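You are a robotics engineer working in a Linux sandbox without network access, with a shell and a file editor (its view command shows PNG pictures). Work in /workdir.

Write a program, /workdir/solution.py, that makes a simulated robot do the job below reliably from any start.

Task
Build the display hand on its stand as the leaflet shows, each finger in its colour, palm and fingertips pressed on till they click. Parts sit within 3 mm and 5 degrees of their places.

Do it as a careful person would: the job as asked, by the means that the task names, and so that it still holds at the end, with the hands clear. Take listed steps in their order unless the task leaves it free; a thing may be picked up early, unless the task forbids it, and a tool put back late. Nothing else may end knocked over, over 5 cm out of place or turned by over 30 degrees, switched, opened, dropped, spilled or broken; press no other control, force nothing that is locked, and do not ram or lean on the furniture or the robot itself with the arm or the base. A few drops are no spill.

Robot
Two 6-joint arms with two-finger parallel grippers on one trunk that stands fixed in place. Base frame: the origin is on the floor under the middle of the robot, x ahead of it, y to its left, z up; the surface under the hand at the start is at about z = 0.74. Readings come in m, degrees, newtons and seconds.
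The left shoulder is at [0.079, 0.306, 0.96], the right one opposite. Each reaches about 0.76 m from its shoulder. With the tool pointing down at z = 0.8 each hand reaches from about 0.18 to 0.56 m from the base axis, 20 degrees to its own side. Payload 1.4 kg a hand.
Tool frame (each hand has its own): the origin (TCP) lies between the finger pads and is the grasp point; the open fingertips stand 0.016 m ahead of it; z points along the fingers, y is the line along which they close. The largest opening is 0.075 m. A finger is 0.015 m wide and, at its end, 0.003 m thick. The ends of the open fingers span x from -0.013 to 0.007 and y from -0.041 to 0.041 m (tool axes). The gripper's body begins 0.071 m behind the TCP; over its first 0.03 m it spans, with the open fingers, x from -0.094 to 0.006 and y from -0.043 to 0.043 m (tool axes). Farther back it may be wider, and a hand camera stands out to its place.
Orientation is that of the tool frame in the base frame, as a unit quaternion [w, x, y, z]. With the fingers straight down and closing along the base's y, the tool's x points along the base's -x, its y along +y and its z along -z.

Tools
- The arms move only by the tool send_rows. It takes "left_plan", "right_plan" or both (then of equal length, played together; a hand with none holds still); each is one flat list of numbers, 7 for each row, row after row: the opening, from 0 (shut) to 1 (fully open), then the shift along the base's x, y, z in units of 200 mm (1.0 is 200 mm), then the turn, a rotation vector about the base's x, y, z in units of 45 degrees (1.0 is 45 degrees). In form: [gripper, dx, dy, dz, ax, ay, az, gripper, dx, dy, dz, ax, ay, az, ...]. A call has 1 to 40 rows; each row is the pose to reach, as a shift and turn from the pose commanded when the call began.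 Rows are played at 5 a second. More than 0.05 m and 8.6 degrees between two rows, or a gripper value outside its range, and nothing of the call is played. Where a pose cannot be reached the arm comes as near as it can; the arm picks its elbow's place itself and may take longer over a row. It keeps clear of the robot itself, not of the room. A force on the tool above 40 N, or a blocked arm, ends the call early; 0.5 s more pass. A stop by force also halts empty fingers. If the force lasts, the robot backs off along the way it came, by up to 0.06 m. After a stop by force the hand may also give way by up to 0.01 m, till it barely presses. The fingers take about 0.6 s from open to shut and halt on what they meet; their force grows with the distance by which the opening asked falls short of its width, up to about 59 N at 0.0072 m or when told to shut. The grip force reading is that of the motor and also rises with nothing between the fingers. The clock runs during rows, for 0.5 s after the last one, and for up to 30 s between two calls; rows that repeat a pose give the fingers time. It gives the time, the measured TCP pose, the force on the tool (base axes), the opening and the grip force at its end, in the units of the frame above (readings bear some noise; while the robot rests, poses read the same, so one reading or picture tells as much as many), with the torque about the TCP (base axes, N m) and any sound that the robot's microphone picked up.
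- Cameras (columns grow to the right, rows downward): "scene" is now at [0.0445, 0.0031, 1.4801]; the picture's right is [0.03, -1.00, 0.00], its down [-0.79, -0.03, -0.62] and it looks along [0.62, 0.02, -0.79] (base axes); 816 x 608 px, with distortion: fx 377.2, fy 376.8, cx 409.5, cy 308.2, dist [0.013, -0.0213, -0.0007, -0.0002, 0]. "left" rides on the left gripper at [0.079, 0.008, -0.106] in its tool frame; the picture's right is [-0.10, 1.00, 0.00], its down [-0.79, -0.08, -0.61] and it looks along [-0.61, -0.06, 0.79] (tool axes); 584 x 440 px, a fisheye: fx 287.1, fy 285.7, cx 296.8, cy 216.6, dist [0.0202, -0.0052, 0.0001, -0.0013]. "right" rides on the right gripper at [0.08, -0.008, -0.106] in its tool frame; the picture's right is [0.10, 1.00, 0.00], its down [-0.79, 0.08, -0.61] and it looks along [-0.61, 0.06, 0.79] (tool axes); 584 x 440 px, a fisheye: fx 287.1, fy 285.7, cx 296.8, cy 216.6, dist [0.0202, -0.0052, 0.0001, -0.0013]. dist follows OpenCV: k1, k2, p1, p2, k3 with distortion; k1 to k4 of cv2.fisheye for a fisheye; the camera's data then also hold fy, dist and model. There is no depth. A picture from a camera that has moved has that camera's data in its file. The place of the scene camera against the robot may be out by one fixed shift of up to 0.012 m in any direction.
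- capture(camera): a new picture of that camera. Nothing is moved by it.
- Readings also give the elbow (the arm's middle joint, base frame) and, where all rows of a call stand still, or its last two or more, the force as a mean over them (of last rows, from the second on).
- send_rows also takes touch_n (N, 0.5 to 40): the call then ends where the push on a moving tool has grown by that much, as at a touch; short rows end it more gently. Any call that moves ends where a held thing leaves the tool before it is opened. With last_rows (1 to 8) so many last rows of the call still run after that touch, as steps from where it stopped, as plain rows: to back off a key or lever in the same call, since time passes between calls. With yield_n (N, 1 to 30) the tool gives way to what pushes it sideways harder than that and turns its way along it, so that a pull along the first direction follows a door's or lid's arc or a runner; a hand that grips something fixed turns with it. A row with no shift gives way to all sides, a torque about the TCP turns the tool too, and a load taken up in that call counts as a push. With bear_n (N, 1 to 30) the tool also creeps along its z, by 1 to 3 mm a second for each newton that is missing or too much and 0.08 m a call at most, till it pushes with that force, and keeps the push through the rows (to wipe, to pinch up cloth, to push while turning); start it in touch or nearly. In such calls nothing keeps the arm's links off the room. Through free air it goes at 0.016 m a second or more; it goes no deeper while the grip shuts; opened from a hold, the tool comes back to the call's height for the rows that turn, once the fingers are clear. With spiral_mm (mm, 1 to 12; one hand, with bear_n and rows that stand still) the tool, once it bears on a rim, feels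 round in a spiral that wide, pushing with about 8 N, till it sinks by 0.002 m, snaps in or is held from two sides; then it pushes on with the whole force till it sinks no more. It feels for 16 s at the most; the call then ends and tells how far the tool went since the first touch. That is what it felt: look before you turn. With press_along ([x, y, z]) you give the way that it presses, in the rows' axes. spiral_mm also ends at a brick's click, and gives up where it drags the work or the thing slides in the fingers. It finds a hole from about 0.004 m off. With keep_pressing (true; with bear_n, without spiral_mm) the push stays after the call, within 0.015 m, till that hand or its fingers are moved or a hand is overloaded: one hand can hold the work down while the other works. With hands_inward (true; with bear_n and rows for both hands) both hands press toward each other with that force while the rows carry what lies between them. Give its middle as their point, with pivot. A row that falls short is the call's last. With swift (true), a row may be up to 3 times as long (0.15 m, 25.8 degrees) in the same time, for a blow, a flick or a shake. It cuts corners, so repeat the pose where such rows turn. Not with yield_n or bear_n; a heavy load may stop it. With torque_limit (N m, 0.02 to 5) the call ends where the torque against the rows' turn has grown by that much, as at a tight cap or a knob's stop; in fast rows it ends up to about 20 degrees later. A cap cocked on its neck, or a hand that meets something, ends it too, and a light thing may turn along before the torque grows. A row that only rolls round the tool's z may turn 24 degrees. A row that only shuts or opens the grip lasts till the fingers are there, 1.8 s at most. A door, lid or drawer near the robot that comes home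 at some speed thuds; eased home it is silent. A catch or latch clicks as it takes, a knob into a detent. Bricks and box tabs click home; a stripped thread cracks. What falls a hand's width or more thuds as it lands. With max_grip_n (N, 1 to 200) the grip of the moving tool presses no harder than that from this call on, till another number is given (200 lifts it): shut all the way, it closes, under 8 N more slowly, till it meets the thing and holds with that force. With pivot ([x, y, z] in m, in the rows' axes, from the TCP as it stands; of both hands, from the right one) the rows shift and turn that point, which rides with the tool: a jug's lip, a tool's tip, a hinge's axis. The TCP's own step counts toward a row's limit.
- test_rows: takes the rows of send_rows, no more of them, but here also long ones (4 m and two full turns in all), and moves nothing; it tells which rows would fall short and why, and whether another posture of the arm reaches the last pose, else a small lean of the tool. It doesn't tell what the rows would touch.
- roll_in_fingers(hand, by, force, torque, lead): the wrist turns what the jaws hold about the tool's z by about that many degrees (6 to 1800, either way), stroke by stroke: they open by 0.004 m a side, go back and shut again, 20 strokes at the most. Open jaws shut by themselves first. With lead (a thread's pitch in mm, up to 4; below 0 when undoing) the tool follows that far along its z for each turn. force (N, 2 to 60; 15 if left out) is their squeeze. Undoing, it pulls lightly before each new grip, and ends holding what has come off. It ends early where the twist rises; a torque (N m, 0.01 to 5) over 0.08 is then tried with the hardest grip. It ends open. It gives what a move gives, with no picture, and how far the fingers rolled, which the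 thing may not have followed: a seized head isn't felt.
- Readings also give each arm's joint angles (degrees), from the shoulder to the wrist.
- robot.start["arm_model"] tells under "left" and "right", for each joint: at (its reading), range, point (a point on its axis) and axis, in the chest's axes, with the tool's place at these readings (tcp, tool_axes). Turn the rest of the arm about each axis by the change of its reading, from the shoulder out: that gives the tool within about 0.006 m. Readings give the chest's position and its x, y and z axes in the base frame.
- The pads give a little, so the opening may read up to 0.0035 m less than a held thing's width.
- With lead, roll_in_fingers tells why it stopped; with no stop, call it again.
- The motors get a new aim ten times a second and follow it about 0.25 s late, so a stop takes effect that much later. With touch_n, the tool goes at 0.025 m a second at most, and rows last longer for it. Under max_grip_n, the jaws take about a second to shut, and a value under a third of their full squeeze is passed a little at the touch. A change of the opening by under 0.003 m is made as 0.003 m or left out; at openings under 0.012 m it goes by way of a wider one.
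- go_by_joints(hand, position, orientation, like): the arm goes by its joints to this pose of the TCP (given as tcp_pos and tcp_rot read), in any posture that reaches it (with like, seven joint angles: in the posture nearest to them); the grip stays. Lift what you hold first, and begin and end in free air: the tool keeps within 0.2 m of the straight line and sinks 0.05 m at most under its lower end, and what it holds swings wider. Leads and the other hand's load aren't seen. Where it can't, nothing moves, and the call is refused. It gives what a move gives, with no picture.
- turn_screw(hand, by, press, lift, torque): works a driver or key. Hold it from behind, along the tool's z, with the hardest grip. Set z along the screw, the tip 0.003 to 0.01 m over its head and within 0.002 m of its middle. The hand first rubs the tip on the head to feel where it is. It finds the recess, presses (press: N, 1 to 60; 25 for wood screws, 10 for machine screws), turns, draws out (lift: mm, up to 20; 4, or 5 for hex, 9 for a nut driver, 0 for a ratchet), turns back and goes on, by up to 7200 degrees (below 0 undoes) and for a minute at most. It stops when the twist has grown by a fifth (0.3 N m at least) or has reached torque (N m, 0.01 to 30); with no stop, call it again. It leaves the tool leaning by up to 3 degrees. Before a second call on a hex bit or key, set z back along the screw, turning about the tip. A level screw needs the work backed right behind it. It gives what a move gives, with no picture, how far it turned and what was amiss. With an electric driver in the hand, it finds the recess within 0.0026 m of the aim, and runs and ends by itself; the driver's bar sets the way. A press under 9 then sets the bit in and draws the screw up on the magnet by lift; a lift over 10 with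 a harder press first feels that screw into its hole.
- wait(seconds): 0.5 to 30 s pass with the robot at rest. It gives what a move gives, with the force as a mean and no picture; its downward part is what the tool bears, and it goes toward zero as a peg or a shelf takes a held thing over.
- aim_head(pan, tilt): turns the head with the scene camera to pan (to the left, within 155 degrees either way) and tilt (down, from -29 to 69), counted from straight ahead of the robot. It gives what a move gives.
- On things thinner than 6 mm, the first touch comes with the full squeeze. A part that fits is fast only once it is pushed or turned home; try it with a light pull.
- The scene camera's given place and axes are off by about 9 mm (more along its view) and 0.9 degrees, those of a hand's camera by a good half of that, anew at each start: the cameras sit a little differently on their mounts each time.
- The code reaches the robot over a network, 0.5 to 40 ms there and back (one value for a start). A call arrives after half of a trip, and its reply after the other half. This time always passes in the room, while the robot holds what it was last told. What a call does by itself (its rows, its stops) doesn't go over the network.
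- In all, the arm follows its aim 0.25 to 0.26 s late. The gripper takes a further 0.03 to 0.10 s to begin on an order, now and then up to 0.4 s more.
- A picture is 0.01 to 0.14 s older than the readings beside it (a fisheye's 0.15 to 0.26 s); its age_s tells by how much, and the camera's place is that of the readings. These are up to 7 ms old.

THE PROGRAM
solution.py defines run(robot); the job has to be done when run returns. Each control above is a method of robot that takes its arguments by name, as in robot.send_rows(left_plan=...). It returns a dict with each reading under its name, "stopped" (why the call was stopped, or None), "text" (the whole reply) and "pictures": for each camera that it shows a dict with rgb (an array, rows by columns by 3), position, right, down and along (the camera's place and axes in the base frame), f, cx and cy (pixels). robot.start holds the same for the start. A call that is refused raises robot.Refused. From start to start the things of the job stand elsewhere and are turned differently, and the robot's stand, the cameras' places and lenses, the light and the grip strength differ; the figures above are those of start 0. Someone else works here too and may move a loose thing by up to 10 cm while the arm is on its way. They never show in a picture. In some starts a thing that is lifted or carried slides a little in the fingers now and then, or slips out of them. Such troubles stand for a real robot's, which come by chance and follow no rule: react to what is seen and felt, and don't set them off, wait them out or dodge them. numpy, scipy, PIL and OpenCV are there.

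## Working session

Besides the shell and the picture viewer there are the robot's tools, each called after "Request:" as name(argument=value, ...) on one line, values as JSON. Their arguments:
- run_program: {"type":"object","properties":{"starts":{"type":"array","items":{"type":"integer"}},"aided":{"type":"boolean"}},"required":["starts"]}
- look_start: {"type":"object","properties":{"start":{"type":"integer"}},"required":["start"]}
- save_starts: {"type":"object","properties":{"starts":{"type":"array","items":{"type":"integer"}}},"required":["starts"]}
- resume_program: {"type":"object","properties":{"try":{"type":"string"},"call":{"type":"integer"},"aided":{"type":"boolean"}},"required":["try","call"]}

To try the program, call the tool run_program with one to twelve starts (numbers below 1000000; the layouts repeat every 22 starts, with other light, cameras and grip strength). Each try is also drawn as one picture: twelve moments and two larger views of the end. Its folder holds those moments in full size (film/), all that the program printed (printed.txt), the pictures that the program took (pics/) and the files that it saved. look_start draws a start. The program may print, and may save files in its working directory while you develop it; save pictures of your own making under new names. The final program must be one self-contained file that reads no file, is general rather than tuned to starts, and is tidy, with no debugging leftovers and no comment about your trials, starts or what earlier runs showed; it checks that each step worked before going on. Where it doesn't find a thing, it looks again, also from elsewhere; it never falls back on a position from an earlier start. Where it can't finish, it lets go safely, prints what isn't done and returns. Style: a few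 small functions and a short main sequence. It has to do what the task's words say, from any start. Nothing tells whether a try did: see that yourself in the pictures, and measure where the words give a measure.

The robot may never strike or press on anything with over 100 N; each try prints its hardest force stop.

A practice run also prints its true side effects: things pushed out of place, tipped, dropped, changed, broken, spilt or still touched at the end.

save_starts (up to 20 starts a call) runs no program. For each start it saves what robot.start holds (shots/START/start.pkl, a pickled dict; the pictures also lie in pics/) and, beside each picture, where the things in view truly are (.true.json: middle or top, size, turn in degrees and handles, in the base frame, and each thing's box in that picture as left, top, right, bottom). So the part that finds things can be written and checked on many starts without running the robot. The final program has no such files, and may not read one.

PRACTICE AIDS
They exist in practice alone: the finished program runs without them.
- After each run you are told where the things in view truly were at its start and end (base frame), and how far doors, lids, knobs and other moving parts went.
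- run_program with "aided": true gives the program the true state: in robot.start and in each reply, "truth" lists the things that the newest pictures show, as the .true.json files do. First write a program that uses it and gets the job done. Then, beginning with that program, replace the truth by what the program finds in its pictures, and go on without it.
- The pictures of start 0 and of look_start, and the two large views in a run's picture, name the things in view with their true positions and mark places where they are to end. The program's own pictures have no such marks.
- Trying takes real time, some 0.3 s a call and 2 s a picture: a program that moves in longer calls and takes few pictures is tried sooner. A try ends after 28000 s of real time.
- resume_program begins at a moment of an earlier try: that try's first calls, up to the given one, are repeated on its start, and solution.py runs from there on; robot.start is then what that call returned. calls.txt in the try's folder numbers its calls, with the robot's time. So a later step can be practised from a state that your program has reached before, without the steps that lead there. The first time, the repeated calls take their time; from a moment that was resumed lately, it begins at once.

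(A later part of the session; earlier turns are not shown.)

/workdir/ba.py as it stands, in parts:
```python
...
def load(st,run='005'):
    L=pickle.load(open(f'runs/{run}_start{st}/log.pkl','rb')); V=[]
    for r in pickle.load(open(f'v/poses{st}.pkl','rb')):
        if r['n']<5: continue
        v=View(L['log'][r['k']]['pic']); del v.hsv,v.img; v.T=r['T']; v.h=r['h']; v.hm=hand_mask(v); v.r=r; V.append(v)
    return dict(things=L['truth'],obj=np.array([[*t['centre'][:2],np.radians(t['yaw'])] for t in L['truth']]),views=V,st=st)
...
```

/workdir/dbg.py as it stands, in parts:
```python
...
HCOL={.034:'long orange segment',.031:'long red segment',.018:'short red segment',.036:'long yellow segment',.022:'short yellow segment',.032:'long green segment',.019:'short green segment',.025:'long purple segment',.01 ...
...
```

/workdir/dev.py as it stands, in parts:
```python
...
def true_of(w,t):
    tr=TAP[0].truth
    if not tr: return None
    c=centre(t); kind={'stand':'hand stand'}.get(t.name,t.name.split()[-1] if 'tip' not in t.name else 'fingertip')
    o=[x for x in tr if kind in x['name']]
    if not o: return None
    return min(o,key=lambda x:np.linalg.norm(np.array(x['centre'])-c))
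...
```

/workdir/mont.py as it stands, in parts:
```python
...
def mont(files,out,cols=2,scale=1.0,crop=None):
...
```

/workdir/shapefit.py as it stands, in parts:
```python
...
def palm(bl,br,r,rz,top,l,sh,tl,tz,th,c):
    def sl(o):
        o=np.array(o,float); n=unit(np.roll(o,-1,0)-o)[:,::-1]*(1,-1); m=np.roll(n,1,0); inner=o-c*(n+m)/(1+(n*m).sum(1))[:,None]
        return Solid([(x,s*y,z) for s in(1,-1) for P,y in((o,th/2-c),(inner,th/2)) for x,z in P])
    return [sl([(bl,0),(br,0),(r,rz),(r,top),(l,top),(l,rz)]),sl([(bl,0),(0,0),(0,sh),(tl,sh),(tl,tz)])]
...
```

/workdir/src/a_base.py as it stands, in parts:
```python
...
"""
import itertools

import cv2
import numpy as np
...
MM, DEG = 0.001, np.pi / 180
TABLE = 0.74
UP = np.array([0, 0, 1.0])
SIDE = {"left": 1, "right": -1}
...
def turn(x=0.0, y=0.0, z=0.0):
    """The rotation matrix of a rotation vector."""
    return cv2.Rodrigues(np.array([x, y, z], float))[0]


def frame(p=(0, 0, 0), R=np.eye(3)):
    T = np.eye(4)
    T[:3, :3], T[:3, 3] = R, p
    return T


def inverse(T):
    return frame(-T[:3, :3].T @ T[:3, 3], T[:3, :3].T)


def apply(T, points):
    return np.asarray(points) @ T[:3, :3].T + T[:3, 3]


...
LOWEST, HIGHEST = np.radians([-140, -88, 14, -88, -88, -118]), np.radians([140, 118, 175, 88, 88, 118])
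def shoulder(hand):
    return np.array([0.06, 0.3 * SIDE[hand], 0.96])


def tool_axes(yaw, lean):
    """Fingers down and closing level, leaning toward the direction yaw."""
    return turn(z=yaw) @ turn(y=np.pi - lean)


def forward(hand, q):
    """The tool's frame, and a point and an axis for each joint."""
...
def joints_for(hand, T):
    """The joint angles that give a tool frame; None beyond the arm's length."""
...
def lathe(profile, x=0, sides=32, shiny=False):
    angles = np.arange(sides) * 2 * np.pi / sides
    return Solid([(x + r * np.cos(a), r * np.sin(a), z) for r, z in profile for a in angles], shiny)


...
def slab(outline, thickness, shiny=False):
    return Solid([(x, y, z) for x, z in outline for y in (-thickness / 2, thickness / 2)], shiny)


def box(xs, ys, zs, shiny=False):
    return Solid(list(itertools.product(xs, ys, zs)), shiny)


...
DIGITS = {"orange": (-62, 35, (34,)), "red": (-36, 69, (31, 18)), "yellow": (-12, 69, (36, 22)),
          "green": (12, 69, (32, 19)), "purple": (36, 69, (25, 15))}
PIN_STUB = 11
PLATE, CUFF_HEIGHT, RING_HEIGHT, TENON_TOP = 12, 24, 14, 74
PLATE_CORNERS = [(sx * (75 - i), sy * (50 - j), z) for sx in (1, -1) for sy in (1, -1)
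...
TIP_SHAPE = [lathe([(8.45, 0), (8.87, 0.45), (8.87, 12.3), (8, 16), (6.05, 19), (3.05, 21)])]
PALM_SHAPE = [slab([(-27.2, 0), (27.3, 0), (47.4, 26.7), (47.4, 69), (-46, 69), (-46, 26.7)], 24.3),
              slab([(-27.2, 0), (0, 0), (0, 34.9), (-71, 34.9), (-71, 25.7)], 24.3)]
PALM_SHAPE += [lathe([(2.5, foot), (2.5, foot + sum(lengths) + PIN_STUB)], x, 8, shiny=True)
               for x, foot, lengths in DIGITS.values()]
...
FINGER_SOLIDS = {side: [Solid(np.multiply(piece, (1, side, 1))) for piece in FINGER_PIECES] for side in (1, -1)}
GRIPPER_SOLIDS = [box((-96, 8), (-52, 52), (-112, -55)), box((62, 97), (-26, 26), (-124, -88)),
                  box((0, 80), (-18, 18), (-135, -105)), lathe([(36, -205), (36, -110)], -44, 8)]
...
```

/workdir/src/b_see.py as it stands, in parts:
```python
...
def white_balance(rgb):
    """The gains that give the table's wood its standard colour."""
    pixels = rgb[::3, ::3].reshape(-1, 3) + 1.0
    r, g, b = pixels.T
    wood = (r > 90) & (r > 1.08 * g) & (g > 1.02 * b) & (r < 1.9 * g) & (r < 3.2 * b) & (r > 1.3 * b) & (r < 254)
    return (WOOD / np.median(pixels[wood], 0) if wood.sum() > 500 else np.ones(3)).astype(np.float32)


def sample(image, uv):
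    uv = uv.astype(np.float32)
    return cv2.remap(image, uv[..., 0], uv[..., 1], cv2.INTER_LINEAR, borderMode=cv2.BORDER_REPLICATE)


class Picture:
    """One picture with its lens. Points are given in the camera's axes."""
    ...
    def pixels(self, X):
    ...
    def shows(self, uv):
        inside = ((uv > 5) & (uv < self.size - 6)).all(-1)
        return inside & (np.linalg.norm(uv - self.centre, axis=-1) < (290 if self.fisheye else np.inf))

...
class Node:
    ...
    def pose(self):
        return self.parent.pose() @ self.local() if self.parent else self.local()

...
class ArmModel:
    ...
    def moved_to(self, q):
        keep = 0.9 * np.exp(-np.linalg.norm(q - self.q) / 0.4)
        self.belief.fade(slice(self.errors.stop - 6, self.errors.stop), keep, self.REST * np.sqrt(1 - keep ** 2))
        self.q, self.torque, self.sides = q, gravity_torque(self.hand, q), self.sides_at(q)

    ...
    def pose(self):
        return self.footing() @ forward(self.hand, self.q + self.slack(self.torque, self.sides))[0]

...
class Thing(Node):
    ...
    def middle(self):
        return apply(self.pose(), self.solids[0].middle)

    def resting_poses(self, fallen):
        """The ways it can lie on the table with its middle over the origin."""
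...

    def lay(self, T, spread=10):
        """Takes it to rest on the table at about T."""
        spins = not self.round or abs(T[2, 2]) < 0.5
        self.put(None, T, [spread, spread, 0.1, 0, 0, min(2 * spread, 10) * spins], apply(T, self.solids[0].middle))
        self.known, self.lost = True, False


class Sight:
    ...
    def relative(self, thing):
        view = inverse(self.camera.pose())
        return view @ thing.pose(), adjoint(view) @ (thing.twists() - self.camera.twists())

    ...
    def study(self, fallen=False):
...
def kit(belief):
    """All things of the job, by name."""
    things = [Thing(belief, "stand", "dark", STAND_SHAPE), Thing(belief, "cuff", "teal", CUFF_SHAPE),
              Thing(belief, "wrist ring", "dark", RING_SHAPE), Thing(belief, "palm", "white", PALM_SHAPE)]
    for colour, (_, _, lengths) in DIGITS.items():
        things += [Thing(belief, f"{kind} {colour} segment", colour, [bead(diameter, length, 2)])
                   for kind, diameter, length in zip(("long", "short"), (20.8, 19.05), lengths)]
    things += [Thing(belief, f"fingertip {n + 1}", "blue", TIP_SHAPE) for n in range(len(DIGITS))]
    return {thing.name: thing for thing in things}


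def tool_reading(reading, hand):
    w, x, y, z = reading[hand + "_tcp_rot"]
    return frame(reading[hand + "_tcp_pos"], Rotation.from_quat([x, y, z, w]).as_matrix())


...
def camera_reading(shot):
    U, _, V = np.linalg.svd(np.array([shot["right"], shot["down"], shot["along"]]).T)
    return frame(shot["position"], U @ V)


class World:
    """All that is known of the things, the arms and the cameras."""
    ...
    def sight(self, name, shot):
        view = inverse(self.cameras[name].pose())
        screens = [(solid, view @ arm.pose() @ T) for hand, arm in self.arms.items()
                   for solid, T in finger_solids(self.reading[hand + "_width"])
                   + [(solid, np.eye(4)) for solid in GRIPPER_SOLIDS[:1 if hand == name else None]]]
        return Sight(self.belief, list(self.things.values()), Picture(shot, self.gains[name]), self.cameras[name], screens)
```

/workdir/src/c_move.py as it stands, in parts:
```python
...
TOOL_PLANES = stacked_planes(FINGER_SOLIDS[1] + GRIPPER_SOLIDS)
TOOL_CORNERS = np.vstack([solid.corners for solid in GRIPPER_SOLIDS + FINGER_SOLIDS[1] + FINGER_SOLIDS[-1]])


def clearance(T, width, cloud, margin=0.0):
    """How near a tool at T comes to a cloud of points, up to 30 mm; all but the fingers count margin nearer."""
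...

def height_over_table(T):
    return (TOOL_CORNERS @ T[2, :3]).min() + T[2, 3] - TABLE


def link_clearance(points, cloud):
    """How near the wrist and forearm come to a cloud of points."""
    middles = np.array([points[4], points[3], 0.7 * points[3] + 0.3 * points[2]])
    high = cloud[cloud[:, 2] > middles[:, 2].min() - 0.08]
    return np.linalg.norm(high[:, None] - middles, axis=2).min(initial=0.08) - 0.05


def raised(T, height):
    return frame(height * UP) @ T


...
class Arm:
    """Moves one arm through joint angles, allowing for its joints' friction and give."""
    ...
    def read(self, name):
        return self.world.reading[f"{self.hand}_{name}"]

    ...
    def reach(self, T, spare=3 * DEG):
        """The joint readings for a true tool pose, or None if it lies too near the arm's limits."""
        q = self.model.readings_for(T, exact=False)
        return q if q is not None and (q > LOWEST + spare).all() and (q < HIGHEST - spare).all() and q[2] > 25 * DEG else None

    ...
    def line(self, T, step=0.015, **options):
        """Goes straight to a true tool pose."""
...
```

```bash
cd /workdir && OMP_NUM_THREADS=1 python3 t13.py 2>&1 | head -8; cat t12.py | head -30; ls runs/005_start0/pics | head -50 | tr '\n' ' '; cat mont.py
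```

```text
0 l 1.56-46.98(13.44) K-0 | 1.70+18.59(16.88) K1 | 1.21-7.34(18.47) K-1 | 1.28-16.45(15.78) K-0 | 3.74-5.82(12.61) K0 | 3.96-22.98(20.62) K-0
0 r 0.44-0.25(1.43) K2 | 0.28-2.24(3.26) K-0 | -0.31+1.83(3.75) K-1 | -0.19-0.26(2.21) K3 | 0.84+0.31(1.60) K-1 | 0.97-2.08(3.47) K0
13 l 0.12+0.02(0.09) K36 | 0.40-0.02(0.16) K-23 | 0.38+0.07(0.28) K63 | 0.25-0.11(0.28) K-10 | 0.23+0.03(0.10) K-4 | 0.31-0.08(0.17) K3
13 r 0.18+0.03(0.13) K35 | 0.41+0.06(0.17) K-25 | 0.40-0.06(0.30) K65 | 0.26-0.07(0.30) K-14 | 0.29+0.01(0.17) K-7 | 0.15+0.05(0.10) K16
19 l 0.19-0.00(0.13) K15 | 0.39-0.10(0.22) K-24 | 0.26+0.15(0.35) K54 | 0.23-0.11(0.24) K-21 | 0.27+0.02(0.11) K3 | 0.25+0.01(0.21) K6
19 r 0.17+0.05(0.18) K10 | 0.37-0.06(0.25) K-35 | 0.32+0.08(0.38) K46 | 0.32-0.08(0.29) K-28 | 0.29+0.11(0.17) K-2 | 0.30+0.02(0.22) K3
[[ 0.41  0.67 -2.69  2.28 -0.05 -0.29  0.27  0.3   0.06 -0.11 -0.   -0.02]
 [ 0.74  1.32 -2.06  1.25  0.12  0.66  0.15  0.31 -0.3   0.51  0.14  0.08]
exec(open('src/a_base.py').read()+open('src/b_see.py').read()+open('dbg.py').read()+open('shapefit.py').read())
ims=[]
for st in (0,13,19):
    D=pickle.load(open(f'runs/005_start{st}/log.pkl','rb')); S=pickle.load(open(f'shots/{st}/start.pkl','rb')); w=World(S); inn=[]
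    for k,e in enumerate(D['log']):
        r=e.get('read',D['log'][1]['read']); c=e['cam']
        for h in SIDE: w.arms[h].moved_to(joints_for(h,tool_reading(r,h) if k else frame([.15,.55*SIDE[h],.98],tool_axes(60*SIDE[h]*DEG,10*DEG))))
        pre=w.arms[c].pose() if k else None; s=w.sight(c,e['pic'],r); f=s.study()
        if k and (k-1)%36>6: collect(s); d=inverse(pre)@w.arms[c].pose(); inn.append(np.r_[d[:3,3]/MM,rotvec(d)/DEG])
        if any(t.lost for t in s.things): 
            for t in s.things:
                if t.lost and t in s.expected: print(st,k,t.name,end=';'); ims.append(cv2.resize(zoom(s,t,4,pad=20),(240,240)))
    print('innov',np.sqrt((np.array(inn)**2).mean(0)),'map',np.sqrt(np.mean([x**2 for x,y in compare(D['truth'],w)[0].values()],0)))
from mont import mont
if ims: mont(ims[:12],'v/a.png',6)
for k in PARAM: fit(k)
000_left.json 000_left.png 000_right.json 000_right.png 000_scene.json 000_scene.png 004_scene.json 004_scene.png 006_left.json 006_left.png 008_left.json 008_left.png 011_left.json 011_left.png 013_left.json 013_left.png 016_left.json 016_left.png 018_left.json 018_left.png 020_left.json 020_left.png 023_left.json 023_left.png 025_left.json 025_left.png 027_left.json 027_left.png 030_left.json 030_left.png 032_left.json 032_left.png 035_left.json 035_left.png 037_left.json 037_left.png 039_left.json 039_left.png 042_left.json 042_left.png 044_left.json 044_left.png 046_left.json 046_left.png 049_left.json 049_left.png 051_left.json 051_left.png 054_left.json 054_left.png import sys,cv2,numpy as np
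def mont(files,out,cols=2,scale=1.0,crop=None):
    ims=[]
    for f in files:
        im=cv2.imread(f) if isinstance(f,str) else f
        if crop: im=im[crop[1]:crop[3],crop[0]:crop[2]]
        if scale!=1: im=cv2.resize(im,None,fx=scale,fy=scale,interpolation=cv2.INTER_CUBIC if scale>1 else cv2.INTER_AREA)
        im=im.copy()
        if isinstance(f,str): cv2.putText(im,f.split('/')[-1][:-4],(3,14),0,0.5,(0,255,255),1)
        ims.append(im)
    H=max(i.shape[0] for i in ims); W=max(i.shape[1] for i in ims)
    ims=[cv2.copyMakeBorder(i,0,H-i.shape[0],0,W-i.shape[1],0) for i in ims]
    while len(ims)%cols: ims.append(np.zeros_like(ims[0]))
    cv2.imwrite(out,np.vstack([np.hstack(ims[i:i+cols]) for i in range(0,len(ims),cols)]))
if __name__=='__main__':
    import argparse
    a=argparse.ArgumentParser(); a.add_argument('f',nargs='+'); a.add_argument('-o',default='v/a.png'); a.add_argument('-c',type=int,default=2); a.add_argument('-s',type=float,default=1); a.add_argument('-r',type=int,nargs=4)
    a=a.parse_args(); mont(a.f,a.o,a.c,a.s,a.r)
```

```bash
cd /workdir && cat > off.py <<'EOF'
import glob
for f in sorted(glob.glob('/workdir/src/*.py')): exec(compile(open(f).read(),f,'exec'))
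exec(open('/workdir/dbg.py').read())
from mont import mont
class Fake:
    Refused=Exception
    def __init__(s,st): s.start=pickle.load(open(f'/workdir/shots/{st}/start.pkl','rb'))
EOF
cat > t15.py <<'EOF'
exec(open('off.py').read())
ims=[]; ROWS=[]
for st in (0,13,19):
    D=pickle.load(open(f'runs/005_start{st}/log.pkl','rb')); w=World(Fake(st)); palm=w.things['palm']; n=0
    for k,e in enumerate(D['log']):
        r=e.get('read',D['log'][1]['read']); c=e['cam']; w.reading=r
        for h in SIDE: w.arms[h].moved_to(joints_for(h,tool_reading(r,h) if k else frame([.15,.55*SIDE[h],.98],tool_axes(60*SIDE[h]*DEG,10*DEG))))
        s=w.sight(c,e['pic']); f=s.study()
        if k and f.get(palm,0)>.6:
            T=s.relative(palm)[0]; d=np.linalg.norm(apply(T,(0,0,.1)))
            uv=s.picture.pixels(apply(T,np.vstack([x.corners for x in palm.solids[2:]])))
            if d<.26 and s.picture.shows(uv).all():
                # rectify the palm's mid plane
                xs,zs=np.meshgrid(np.arange(-75,55,.25),np.arange(150,25,-.25)); X=np.stack([xs,0*xs,zs],-1)*MM
                im=sample(s.picture.rgb,s.picture.pixels(apply(T,X))); im=np.ascontiguousarray(np.clip(im[...,::-1]*255,0,255).astype(np.uint8))
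                for x,foot,L in DIGITS.values():
                    top=foot+sum(L)+PIN_STUB
                    for z in (top,foot+20): cv2.line(im,(int((x-2.5+75)*4),int((150-z)*4)),(int((x+2.5+75)*4),int((150-z)*4)),(0,0,255),1)
                eye=inverse(T)[:3,3]/MM; cv2.putText(im,f'{st} {k} {eye.round()}',(3,14),0,.5,(0,255,255)); ims.append((abs(eye[1])/np.linalg.norm(eye-(0,0,100))**2,im))
print(len(ims)); ims.sort(key=lambda x:-x[0]); mont([i for _,i in ims[:6]],'v/a.png',3,.8)
EOF
OMP_NUM_THREADS=1 python3 t15.py
```

```text
0Traceback (most recent call last):
  File "/workdir/t15.py", line 20, in <module>
    print(len(ims)); ims.sort(key=lambda x:-x[0]); mont([i for _,i in ims[:6]],'v/a.png',3,.8)
                                                   ~~~~^^^^^^^^^^^^^^^^^^^^^^^^^^^^^^^^^^^^^^^
  File "/workdir/mont.py", line 11, in mont
    H=max(i.shape[0] for i in ims); W=max(i.shape[1] for i in ims)
ValueError: max() iterable argument is empty
```

```bash
cd /workdir && sed -i 's/if d<.26 and s.picture.shows(uv).all():/if d<.4 and s.picture.shows(uv).mean()>.9:/' t15.py && OMP_NUM_THREADS=1 python3 t15.py
```

```text
18
```

View /workdir/v/a.png

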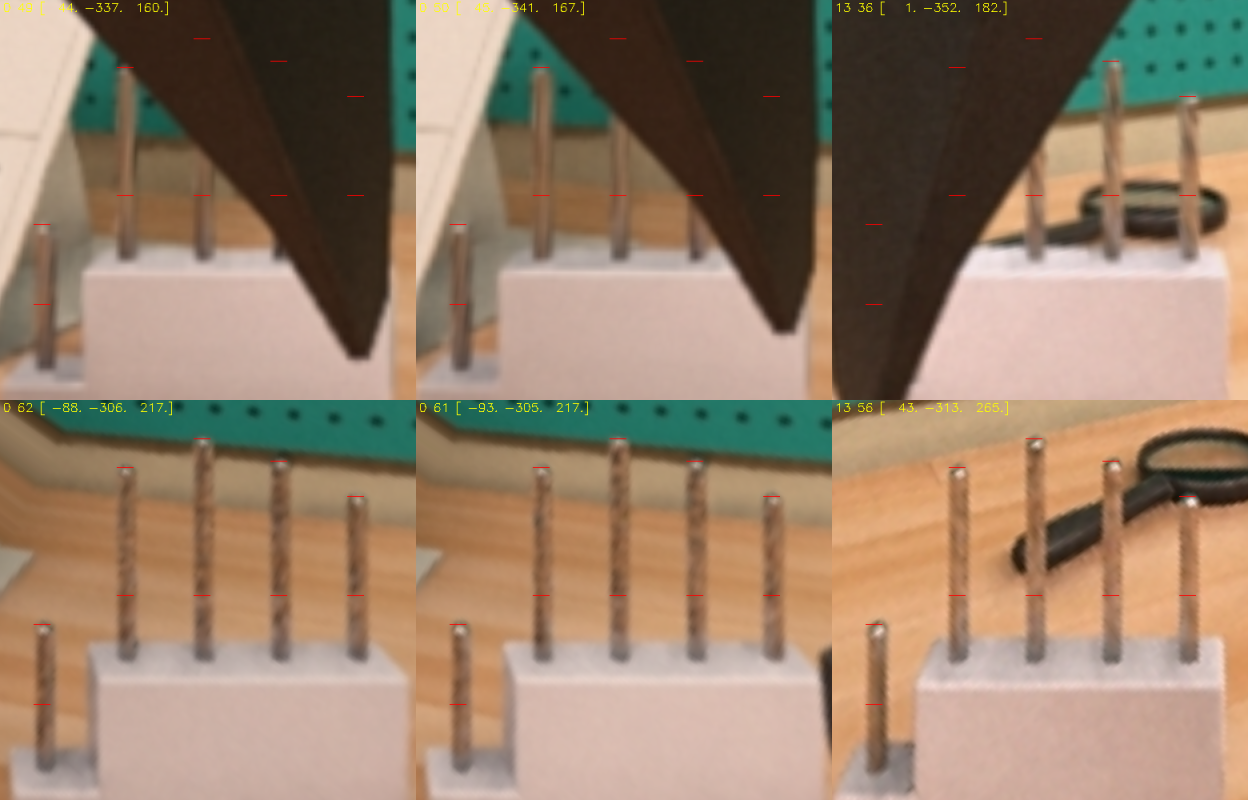

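```bash
cd /workdir && cat >> t15.py <<'EOF'
S=np.array([cv2.cvtColor(i,cv2.COLOR_BGR2GRAY).astype(float) for _,i in ims])
for x,foot,L in DIGITS.values():
    out=[]
    for g in S:
        z0,z1=foot+8,foot+sum(L); prof=g[int((150-z1)*4):int((150-z0)*4)].mean(0); c=int((x+75)*4); p=np.gradient(prof)[c-22:c+23]
        a,b=p[:22].argmin(),p[23:].argmax()+23
        if -p[a]>2 and p[b]>2: out.append(((a+b)/2/4-5.5,(b-a)/4))
    print(x,len(out),np.median(out,0),np.std(out,0))
EOF
OMP_NUM_THREADS=1 python3 t15.py
```

```text
18
-62 13 [1. 6.] [0.89 1.95]
-36 8 [0.69 6.25] [0.27 2.07]
-12 9 [0.62 6.5 ] [0.2  1.67]
12 8 [0.62 7.25] [0.22 1.22]
36 6 [0.62 6.88] [0.19 1.16]
```

```bash
cd /workdir && python3 - <<'EOF'
import re
p='src/a_base.py'; s=open(p).read()
s=s.replace('''PALM_SHAPE = [slab([(-27.2, 0), (27.3, 0), (47.4, 26.7), (47.4, 69), (-46, 69), (-46, 26.7)], 24.3),
              slab([(-27.2, 0), (0, 0), (0, 34.9), (-71, 34.9), (-71, 25.7)], 24.3)]
PALM_SHAPE += [lathe([(2.5, foot), (2.5, foot + sum(lengths) + PIN_STUB)], x, 8, shiny=True)''','''PALM_SHAPE = [slab([(-27.3, 0), (27.3, 0), (46.7, 26.7), (46.7, 69), (-46.7, 69), (-46.7, 26.7)], 24.3),
              slab([(-27.3, 0), (0, 0), (0, 34.9), (-71.7, 34.9), (-71.7, 25.7)], 24.3)]
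PALM_SHAPE += [lathe([(PIN_RADIUS, foot), (PIN_RADIUS, foot + sum(lengths) + PIN_STUB)], x, 8, shiny=True)''')
s=s.replace('PIN_STUB = 11\n','PIN_RADIUS, PIN_STUB = 3, 11\n')
s=s.replace('box((62, 97), (-26, 26), (-124, -88))','box((62, 93), (-26, 26), (-122, -92))')
s=s.replace('import itertools\n','import itertools\nfrom typing import NamedTuple\n')
open(p,'w').write(s)
EOF
cat > src/d_plan.py <<'EOF'


# ---------------------------------------------------------------- planning

GRIP_POINT = np.array([0, 0, 12 * MM])
HOVER = 45 * MM
LEANS = range(-90, 91, 10)
SPINS = range(0, 360, 15)


class Grip(NamedTuple):
    """A way to hold a thing: across an axis at x, the fingers leaning from it; a lean of None holds it by its ends."""
    hand: str
    x: float
    lean: int
    spin: int


class Place(NamedTuple):
    """A pose of a thing, reached straight down from rise above it; it may be let go up to spare too high."""
    T: np.ndarray
    rise: float = HOVER
    spare: float = 0
    play: float = 14 * MM


class Way(NamedTuple):
    """How a grip works out at a place: its cost, the tool's pose there and the height at which to let go."""
    cost: float
    tool: np.ndarray
    height: float
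    place: Place


def holds(thing):
    """For each x and lean: the point that is gripped, and the width there."""
    if not thing.round:
        pins = [(x, foot + sum(lengths) + PIN_STUB) for x, foot, lengths in DIGITS.values() if abs(x) < 20]
        return {(x, lean): (np.array([x, 0, top - 10]) * MM, 2 * PIN_RADIUS * MM) for x, top in pins for lean in LEANS}
    height = 10 * MM if thing.colour in ("blue", "teal") else max(10 * MM, thing.height - 8 * MM)
    across = {(0, lean): (height * UP, 2 * thing.radius) for lean in LEANS}
    return {**across, (0, None): (thing.height / 2 * UP, thing.height)}


def posture_cost(q, tool):
    margin = np.minimum(q - LOWEST, HIGHEST - q) / DEG
    cramped = np.square(np.clip(1 - margin / (15, 15, 40, 15, 20, 20), 0, 1)).sum()
    return cramped + 0.25 * (np.arccos(-tool[2, 2].clip(-1, 1)) ** 2 + 0.5 * q[4] ** 2 + 0.25 * q[5] ** 2)


def shaft(tool, width, place, cloud):
    """The least height over a place that the tool gets down to in the clear, and its clearance on the way."""
    lowest, room = None, 1
    for height in np.linspace(place.rise, 0, int(place.rise / (8 * MM)) + 2):
        T = raised(tool, height)
        here = min(clearance(T, width + place.play, cloud, 3 * MM), height_over_table(T, 2 * MM))
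        if here < (3 if lowest is not None and lowest <= place.spare else 1) * MM and here < place.play / 2 - 0.6 * MM:
            break
        lowest, room = height, min(room, here)
    return lowest, room


def ways(arms, thing, place, cloud, tipped=False):
    """The best way for each grip that serves at a place. If tipped, a thing held far aslant is set down on its rim."""
    cloud = np.vstack([cloud, apply(place.T, thing.skin)])
    cloud = cloud[np.linalg.norm((cloud - place.T[:3, 3])[:, :2], axis=1) < 0.25]
    found = {}
    for (x, lean), (point, width) in holds(thing).items():
        tilt = np.sign(lean) * np.clip(abs(lean) - (45 if lean > 0 else 30), 0, 20) * DEG if tipped and lean else 0
        axes = turn(x=np.pi / 2) if lean is None else tool_axes(0, lean * DEG)
        hold = frame(thing.radius * abs(np.sin(tilt)) * UP, turn(y=tilt)) @ frame(point, axes) @ frame(-GRIP_POINT)
        tools = [(spin, place.T @ frame(point * (1, 0, 0), turn(z=spin * DEG)) @ frame(-point * (1, 0, 0)) @ hold) for spin in SPINS]
        tools = [(spin, tool) for spin, tool in tools if abs(tool[2, 1]) < 0.1 and height_over_table(raised(tool, place.spare)) > 0]
        for arm in arms:
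            reached = [(arm.reach(tool), arm.reach(raised(tool, place.rise)), spin, tool) for spin, tool in tools]
            reached = [(max(posture_cost(low, tool), posture_cost(high, tool)), spin, tool, low)
                       for low, high, spin, tool in reached if low is not None and high is not None]
            for cost, spin, tool, q in sorted(reached, key=lambda r: r[0]):
                grip = Grip(arm.hand, x, lean, None if thing.round else spin)
                if grip in found and found[grip].cost <= cost:
                    break
                height, room = shaft(tool, width, place, cloud)
                if height is not None and height <= place.spare and link_clearance(forward(arm.hand, q)[1], cloud) > 0:
                    cost += np.clip(1 - room / (0.4 * place.play + 1 * MM), 0, 1) + 8 * height + abs(tilt)
                    if grip not in found or cost < found[grip].cost:
                        found[grip] = Way(cost, tool, height, place)
    return found


def cheapest(offers):
    """Keeps the cheapest way for each grip."""
    return dict(sorted(offers, key=lambda offer: -offer[1].cost))


def plan(arms, thing, goals, spots, cloud):
    """The first move of the cheapest route of a thing to one of its goals: grip, way to take it, way to put it."""
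    def best():
        grip = min(take.keys() & put.keys(), key=lambda g: take[g].cost + put[g].cost, default=None)
        return (take[grip].cost + put[grip].cost, (grip, take[grip], put[grip])) if grip else (np.inf, None)

    regrip = 2.5
    take = ways(arms, thing, Place(thing.pose()), cloud)
    put = cheapest(offer for goal in goals for offer in ways(arms, thing, goal, cloud).items())
    stops = [Place(frame(np.r_[spot, 0]) @ rest) for spot in spots for rest in thing.stop_poses()] if take and put else []
    if best()[0] > regrip and stops:
        leave = [ways(arms, thing, stop, cloud) for stop in stops]
        arrive = [ways(arms, thing, stop, cloud, True) if thing.round and stop.T[2, 2] > 0.5 else w for stop, w in zip(stops, leave)]
        for _ in range(3):
            onward = [min((w[g].cost + put[g].cost for g in w.keys() & put.keys()), default=None) for w in leave]
            put = cheapest(list(put.items()) + [(grip, way._replace(cost=way.cost + regrip + rest))
                                                for w, rest in zip(arrive, onward) if rest is not None for grip, way in w.items()])
    return best()[1]
EOF
python3 - <<'EOF'
p='/workdir/src/c_move.py'; s=open(p).read()
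s=s.replace('''TOOL_CORNERS = np.vstack([solid.corners for solid in GRIPPER_SOLIDS + FINGER_SOLIDS[1] + FINGER_SOLIDS[-1]])
''','''BODY_CORNERS = np.vstack([solid.corners for solid in GRIPPER_SOLIDS])
FINGER_CORNERS = np.vstack([solid.corners for solid in FINGER_SOLIDS[1] + FINGER_SOLIDS[-1]])
''')
s=s.replace('''def height_over_table(T):
    return (TOOL_CORNERS @ T[2, :3]).min() + T[2, 3] - TABLE
''','''def height_over_table(T, margin=0.0):
    return min((FINGER_CORNERS @ T[2, :3]).min(), (BODY_CORNERS @ T[2, :3]).min() - margin) + T[2, 3] - TABLE
''')
open(p,'w').write(s)
p='/workdir/src/b_see.py'; s=open(p).read()
s=s.replace('''    def lay(self, T, spread=10):''','''    def stop_poses(self):
        """The ways to set it down between two grips: upright, or lying if it lies now."""
        poses = self.resting_poses(True)
        if not self.round:
            return poses[::5]
        return poses[:1] + (poses[1::3] if self.pose()[2, 2] < 0.5 else [])

    def lay(self, T, spread=10):''')
open(p,'w').write(s)
EOF
cat > t16.py <<'EOF'
exec(open('off.py').read())
for st in range(22):
    R=Fake(st); im=R.start['pictures']['scene']; pic=Picture(im,white_balance(im['rgb'])); cam=camera_reading(im)
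    mask=cv2.morphologyEx((pic.mask('white')>.5).astype(np.uint8),cv2.MORPH_CLOSE,np.ones((5,5)))
    out=np.ascontiguousarray(im['rgb'][...,::-1]); out[mask>0]=(out[mask>0]*.5+(0,0,120)).astype(np.uint8)
    globals().setdefault('ims',[]).append(out[100:380,100:620])
mont(ims[:12],'v/a.png',3,.75)
EOF
python3 t16.py
```

```text
(no output)
```

View /workdir/v/a.png

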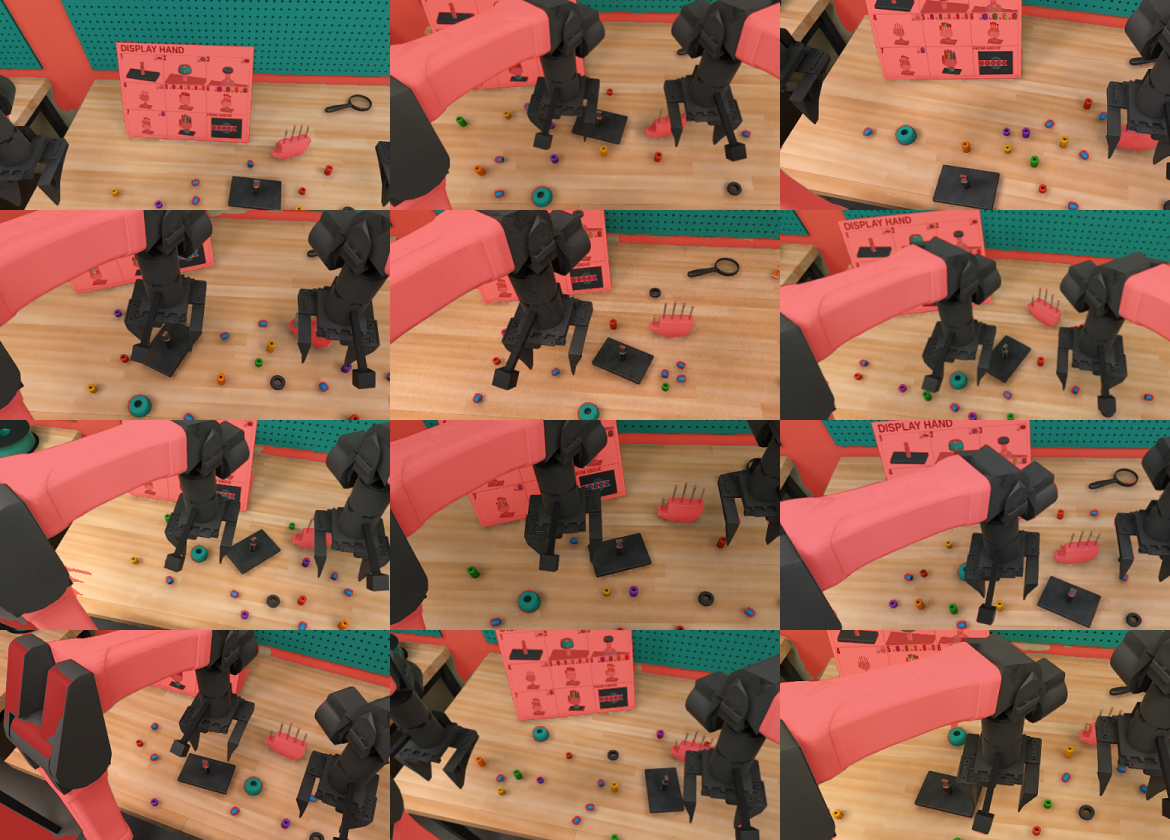

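```bash
cd /workdir && cat > t17.py <<'EOF'
exec(open('off.py').read())
import json
def world(st):
    R=Fake(st); w=World(R); w.belief.x[:]=0; seen={}
    for c in('scene','left','right'):
        d=json.load(open(f'shots/{st}/pics/000_{c}.true.json'))
        for t in (d if isinstance(d,list) else d.get('things',d)): seen[tuple(t['centre'])]=t
    tips=iter([t for t in w.things.values() if t.colour=='blue'])
    for t in seen.values():
        n=t['name']; n=HCOL.get(t['size'][2]) if 'segment' in n else 'stand' if n=='hand stand' else n
        th=next(tips) if n=='fingertip' else w.things.get(n)
        if not th: continue
        Rm=turn(z=t['yaw']*DEG) if not th.round else turn(z=t['yaw']*DEG)@turn(y=np.pi/2) if t['tilt']>45 else np.eye(3)
        Pn=np.vstack([s.corners for s in th.solids]); th.lay(frame(np.array(t['centre'])-Rm@((Pn.min(0)+Pn.max(0))/2),Rm))
        T=th.pose(); T[2,3]=TABLE-(th.solids[0].corners@Rm[2]).min(); th.lay(T)
    return R,w
def spots_for(w,thing,hull,ghost):
    grid=np.mgrid[0.2:0.7:0.015,-0.6:0.6:0.015].reshape(2,-1).T
    grid=grid[(grid@hull[:,:2].T+hull[:,2]).max(1)<0]
    from scipy.spatial import cKDTree
    room=cKDTree(np.vstack([w.cloud(thing),ghost])[:,:2]).query(grid)[0]-(thing.radius if thing.round else .075)
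    far=np.array([np.linalg.norm(grid-shoulder(h)[:2],axis=1) for h in SIDE])
    out=[]
    for k,pref in enumerate([abs(far-.38).max(0),abs(far[0]-.38),abs(far[1]-.38),abs(far-.38).max(0),abs(far[0]-.3),abs(far[1]-.3)]):
        score=np.minimum(room,.08)-.5*pref-(room<.025)
        for o in out: score-=np.linalg.norm(grid-o,axis=1)<.06
        if score.max()>-.5: out.append(grid[score.argmax()])
    return out
if __name__=='__main__':
  for st in map(int,sys.argv[1:]):
    t0=time.time(); R,w=world(st); arms=[Arm(R,w,h) for h in SIDE]; S=w.things['stand']; palm=w.things['palm']
    if not S.known or not palm.known: print(st,'no stand/palm'); continue
    hull=ConvexHull([t.middle()[:2] for t in w.things.values() if t.known]).equations
    ghost=np.vstack([apply(S.pose()@frame((0,0,.05),turn(z=a)),palm.skin) for a in(0,np.pi)])
    jobs=[(w.things['cuff'],S,0,12,62,30),(w.things['wrist ring'],S,0,36,38,15),(palm,S,0,50,24,0)]
    for k,kind in enumerate(('long','short')):
        for c,(x,foot,L) in DIGITS.items():
            if k<len(L): e=sum(L[k:])+PIN_STUB; jobs.append((w.things[f'{kind} {c} segment'],palm,x,foot+sum(L[:k]),e,e-12))
    tips=[t for t in w.things.values() if t.colour=='blue']
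    for t,(x,foot,L) in zip(tips,sorted(DIGITS.values(),key=lambda d:d[1]+sum(d[2]))): jobs.append((t,palm,x,foot+sum(L),PIN_STUB,0))
    out=[]
    for th,sup,x,z,entry,spare in jobs:
        s=th.name.split(); s=s[0][0]+s[1][0] if len(s)==3 else s[-1][0]; s+=':'
        goals=[Place(sup.pose()@frame((x*MM,0,z*MM),turn(z=a)),(entry+20)*MM,spare*MM,5*MM) for a in ((0,np.pi) if th is palm else (0,))]
        way=None
        for n in range(4 if th.known else 0):
            p=plan(arms,th,goals,spots_for(w,th,hull,ghost),w.cloud(th))
            if not p: s+='FAIL(%d,%d)'%(len(ways(arms,th,Place(th.pose()),w.cloud(th))),len(ways(arms,th,goals[0],w.cloud(th)))); break
            g,a,way=p; s+=f"{g.hand[0]}{g.lean}"
            if any(way.place is x for x in goals): s+='(%.1f%s)'%(a.cost+way.cost,' h%d'%(way.height/MM) if way.height else ''); break
            s+='>' if way.place.T[2,2]>.5 else '~'; th.lay(way.place.T)
        T=way.place.T if way and any(way.place is x for x in goals) else goals[0].T
        k=th.known; th.put(sup,inverse(sup.pose())@T,[0]*6); th.known=True
        if k: out.append(s)
    print(st,'%.0fs'%(time.time()-t0),' '.join(out),flush=True)
EOF
(OMP_NUM_THREADS=1 timeout 550 python3 t17.py 0 1 2 3 4 5 > v/p1.txt 2>&1 &  OMP_NUM_THREADS=1 timeout 550 python3 t17.py 6 7 8 9 10 11 > v/p2.txt 2>&1; wait); cat v/p1.txt v/p2.txt
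```

```text
0 13s c:r10(0.4) r:r0(0.3) p:r40(0.5) lo:l30(0.3 h14) lr:r30(0.3) ly:r30(0.3) lg:r30(0.3 h14) lp:r20(0.3 h7) sr:r30(0.8) sy:l30(0.3 h15) sg:r20(0.4 h14) sp:r40(1.1) 1:l-60(1.6) 2:l90~r80(1.2) 3:l-40(1.8)
1 9s c:l0(0.4) r:r30(1.0) p:l40(0.5) lo:l-20(0.4) lr:l30(0.3) ly:l30(0.4 h22) lg:l30(0.5 h37) lp:r30(0.3) sr:l40(1.0 h6) sy:l20(0.3 h7) sg:r30(0.7 h7) sp:l20(0.9 h7) 1:l70(1.3) 2:r-60(1.5) 3:l80(1.3)
2 10s c:l0(0.2) r:r20(0.6) p:r30(0.4) lo:l-10(0.2 h14) lr:r40(0.5) ly:l20(0.3) lg:l0(0.2) lp:l0(0.1) sr:l0(0.3) sy:l0(0.1 h15) sg:r30(0.6) sp:l0(0.2) 1:l-60(1.2) 2:l-40(1.4) 3:l-60(1.3)
3 9s c:l0(0.2) r:l0(0.3) p:r50(0.7) lo:l0(0.2 h21) lr:l30(0.3) ly:l20(0.2) lg:l10(0.2) lp:l50(0.6 h23) sr:l0(0.3) sy:l10(0.1) sg:l10(0.2) sp:l10(0.4) 1:r70(1.8) 2:r80(1.4) 3:l60(1.3)
4 8s c:l0(0.4) r:FAIL(0,26) p:r40(0.5) lo:l30(0.4 h14) lr:l30(0.5) ly:l30(0.4 h22) lg:l30(0.5 h44) lp:r30(0.3) sr:l20(0.6 h13) sy:l20(0.3 h7) sg:r30(0.6) sp:l20(1.0 h7) 1:l-60(1.4) 2:r90(1.1) 3:l-70(1.5)
5 13s c:l0(0.4) r:r30(0.9) p:r70(1.3) lo:l20(0.2) lr:l30(0.2) ly:r40(0.6 h37) lg:l30(0.4) lp:l30(0.5 h7) sr:l20(0.5) sy:l20(0.2) sg:l30(0.6) sp:l30(0.8) 1:l60(1.2) 2:r80(1.4) 3:lNone~r90(1.1)
6 9s c:l10(0.4) r:l10(0.4) p:r40(0.4) lo:l30(0.3 h14) lr:l20(0.2) ly:r40(0.6 h37) lg:l30(0.3) lp:l30(0.4 h7) sr:l20(0.5) sy:l20(0.2) sg:l50(1.1) sp:l30(0.7) 1:l60(1.2) 2:r80(1.3) 3:l70(1.1)
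7 9s c:l0(0.5) r:r10(0.5) p:r30(0.3) lo:l30(0.3 h14) lr:r30(0.5 h36) ly:r30(0.4 h29) lg:l30(0.3) lp:l30(0.4 h7) sr:l20(0.6) sy:r30(0.3 h15) sg:r30(0.8 h7) sp:l30(0.8) 1:l60(1.2) 2:r80(1.3) 3:l-70(1.4)
8 16s c:l20(0.6) r:r0(0.2) p:r10(0.2) lo:l20(0.4 h7) lr:r40(0.5) ly:r10(0.2) lg:r20(0.2) lp:r0(0.1 h15) sr:l30(0.8) sy:l30(0.3 h15) sg:r0(0.1) sp:l50(1.4) 1:r-40(2.6) 2:r60(1.4) 3:l80(1.2)
9 14s c:l0(0.2) r:l0(0.2) p:l30(0.3) lo:l20(0.3 h14) lr:l50(0.7) ly:l40(0.6 h29) lg:l30(0.4 h14) lp:l0(0.1) sr:l0(0.3) sy:l10(0.1 h15) sg:l30(0.6 h14) sp:l0(0.3) 1:l-70(1.4) 2:r90(1.0) 3:l90~r70(1.2)
10 8s c:l20(0.6) r:l20(0.5) p:r40(0.6) lo:l30(0.5 h28) lr:r40(0.5) ly:r30(0.3) lg:l30(0.3 h14) lp:l50(0.5) sr:l30(0.9) sy:l30(0.3 h15) sg:r20(0.4 h14) sp:l20(0.7) 1:l-70(2.3) 2:l80(1.1) 3:l-60(1.6)
11 8s c:l0(0.4) r:l20(0.5) p:r40(0.8) lo:l20(0.3 h14) lr:l50(0.6) ly:r50(0.5) lg:l10(0.3 h22) lp:l0(0.1) sr:l0(0.3) sy:l10(0.1 h15) sg:l0(0.2) sp:l30(0.9) 1:l60(1.5) 2:r90(1.1) 3:l-60(1.4)
```

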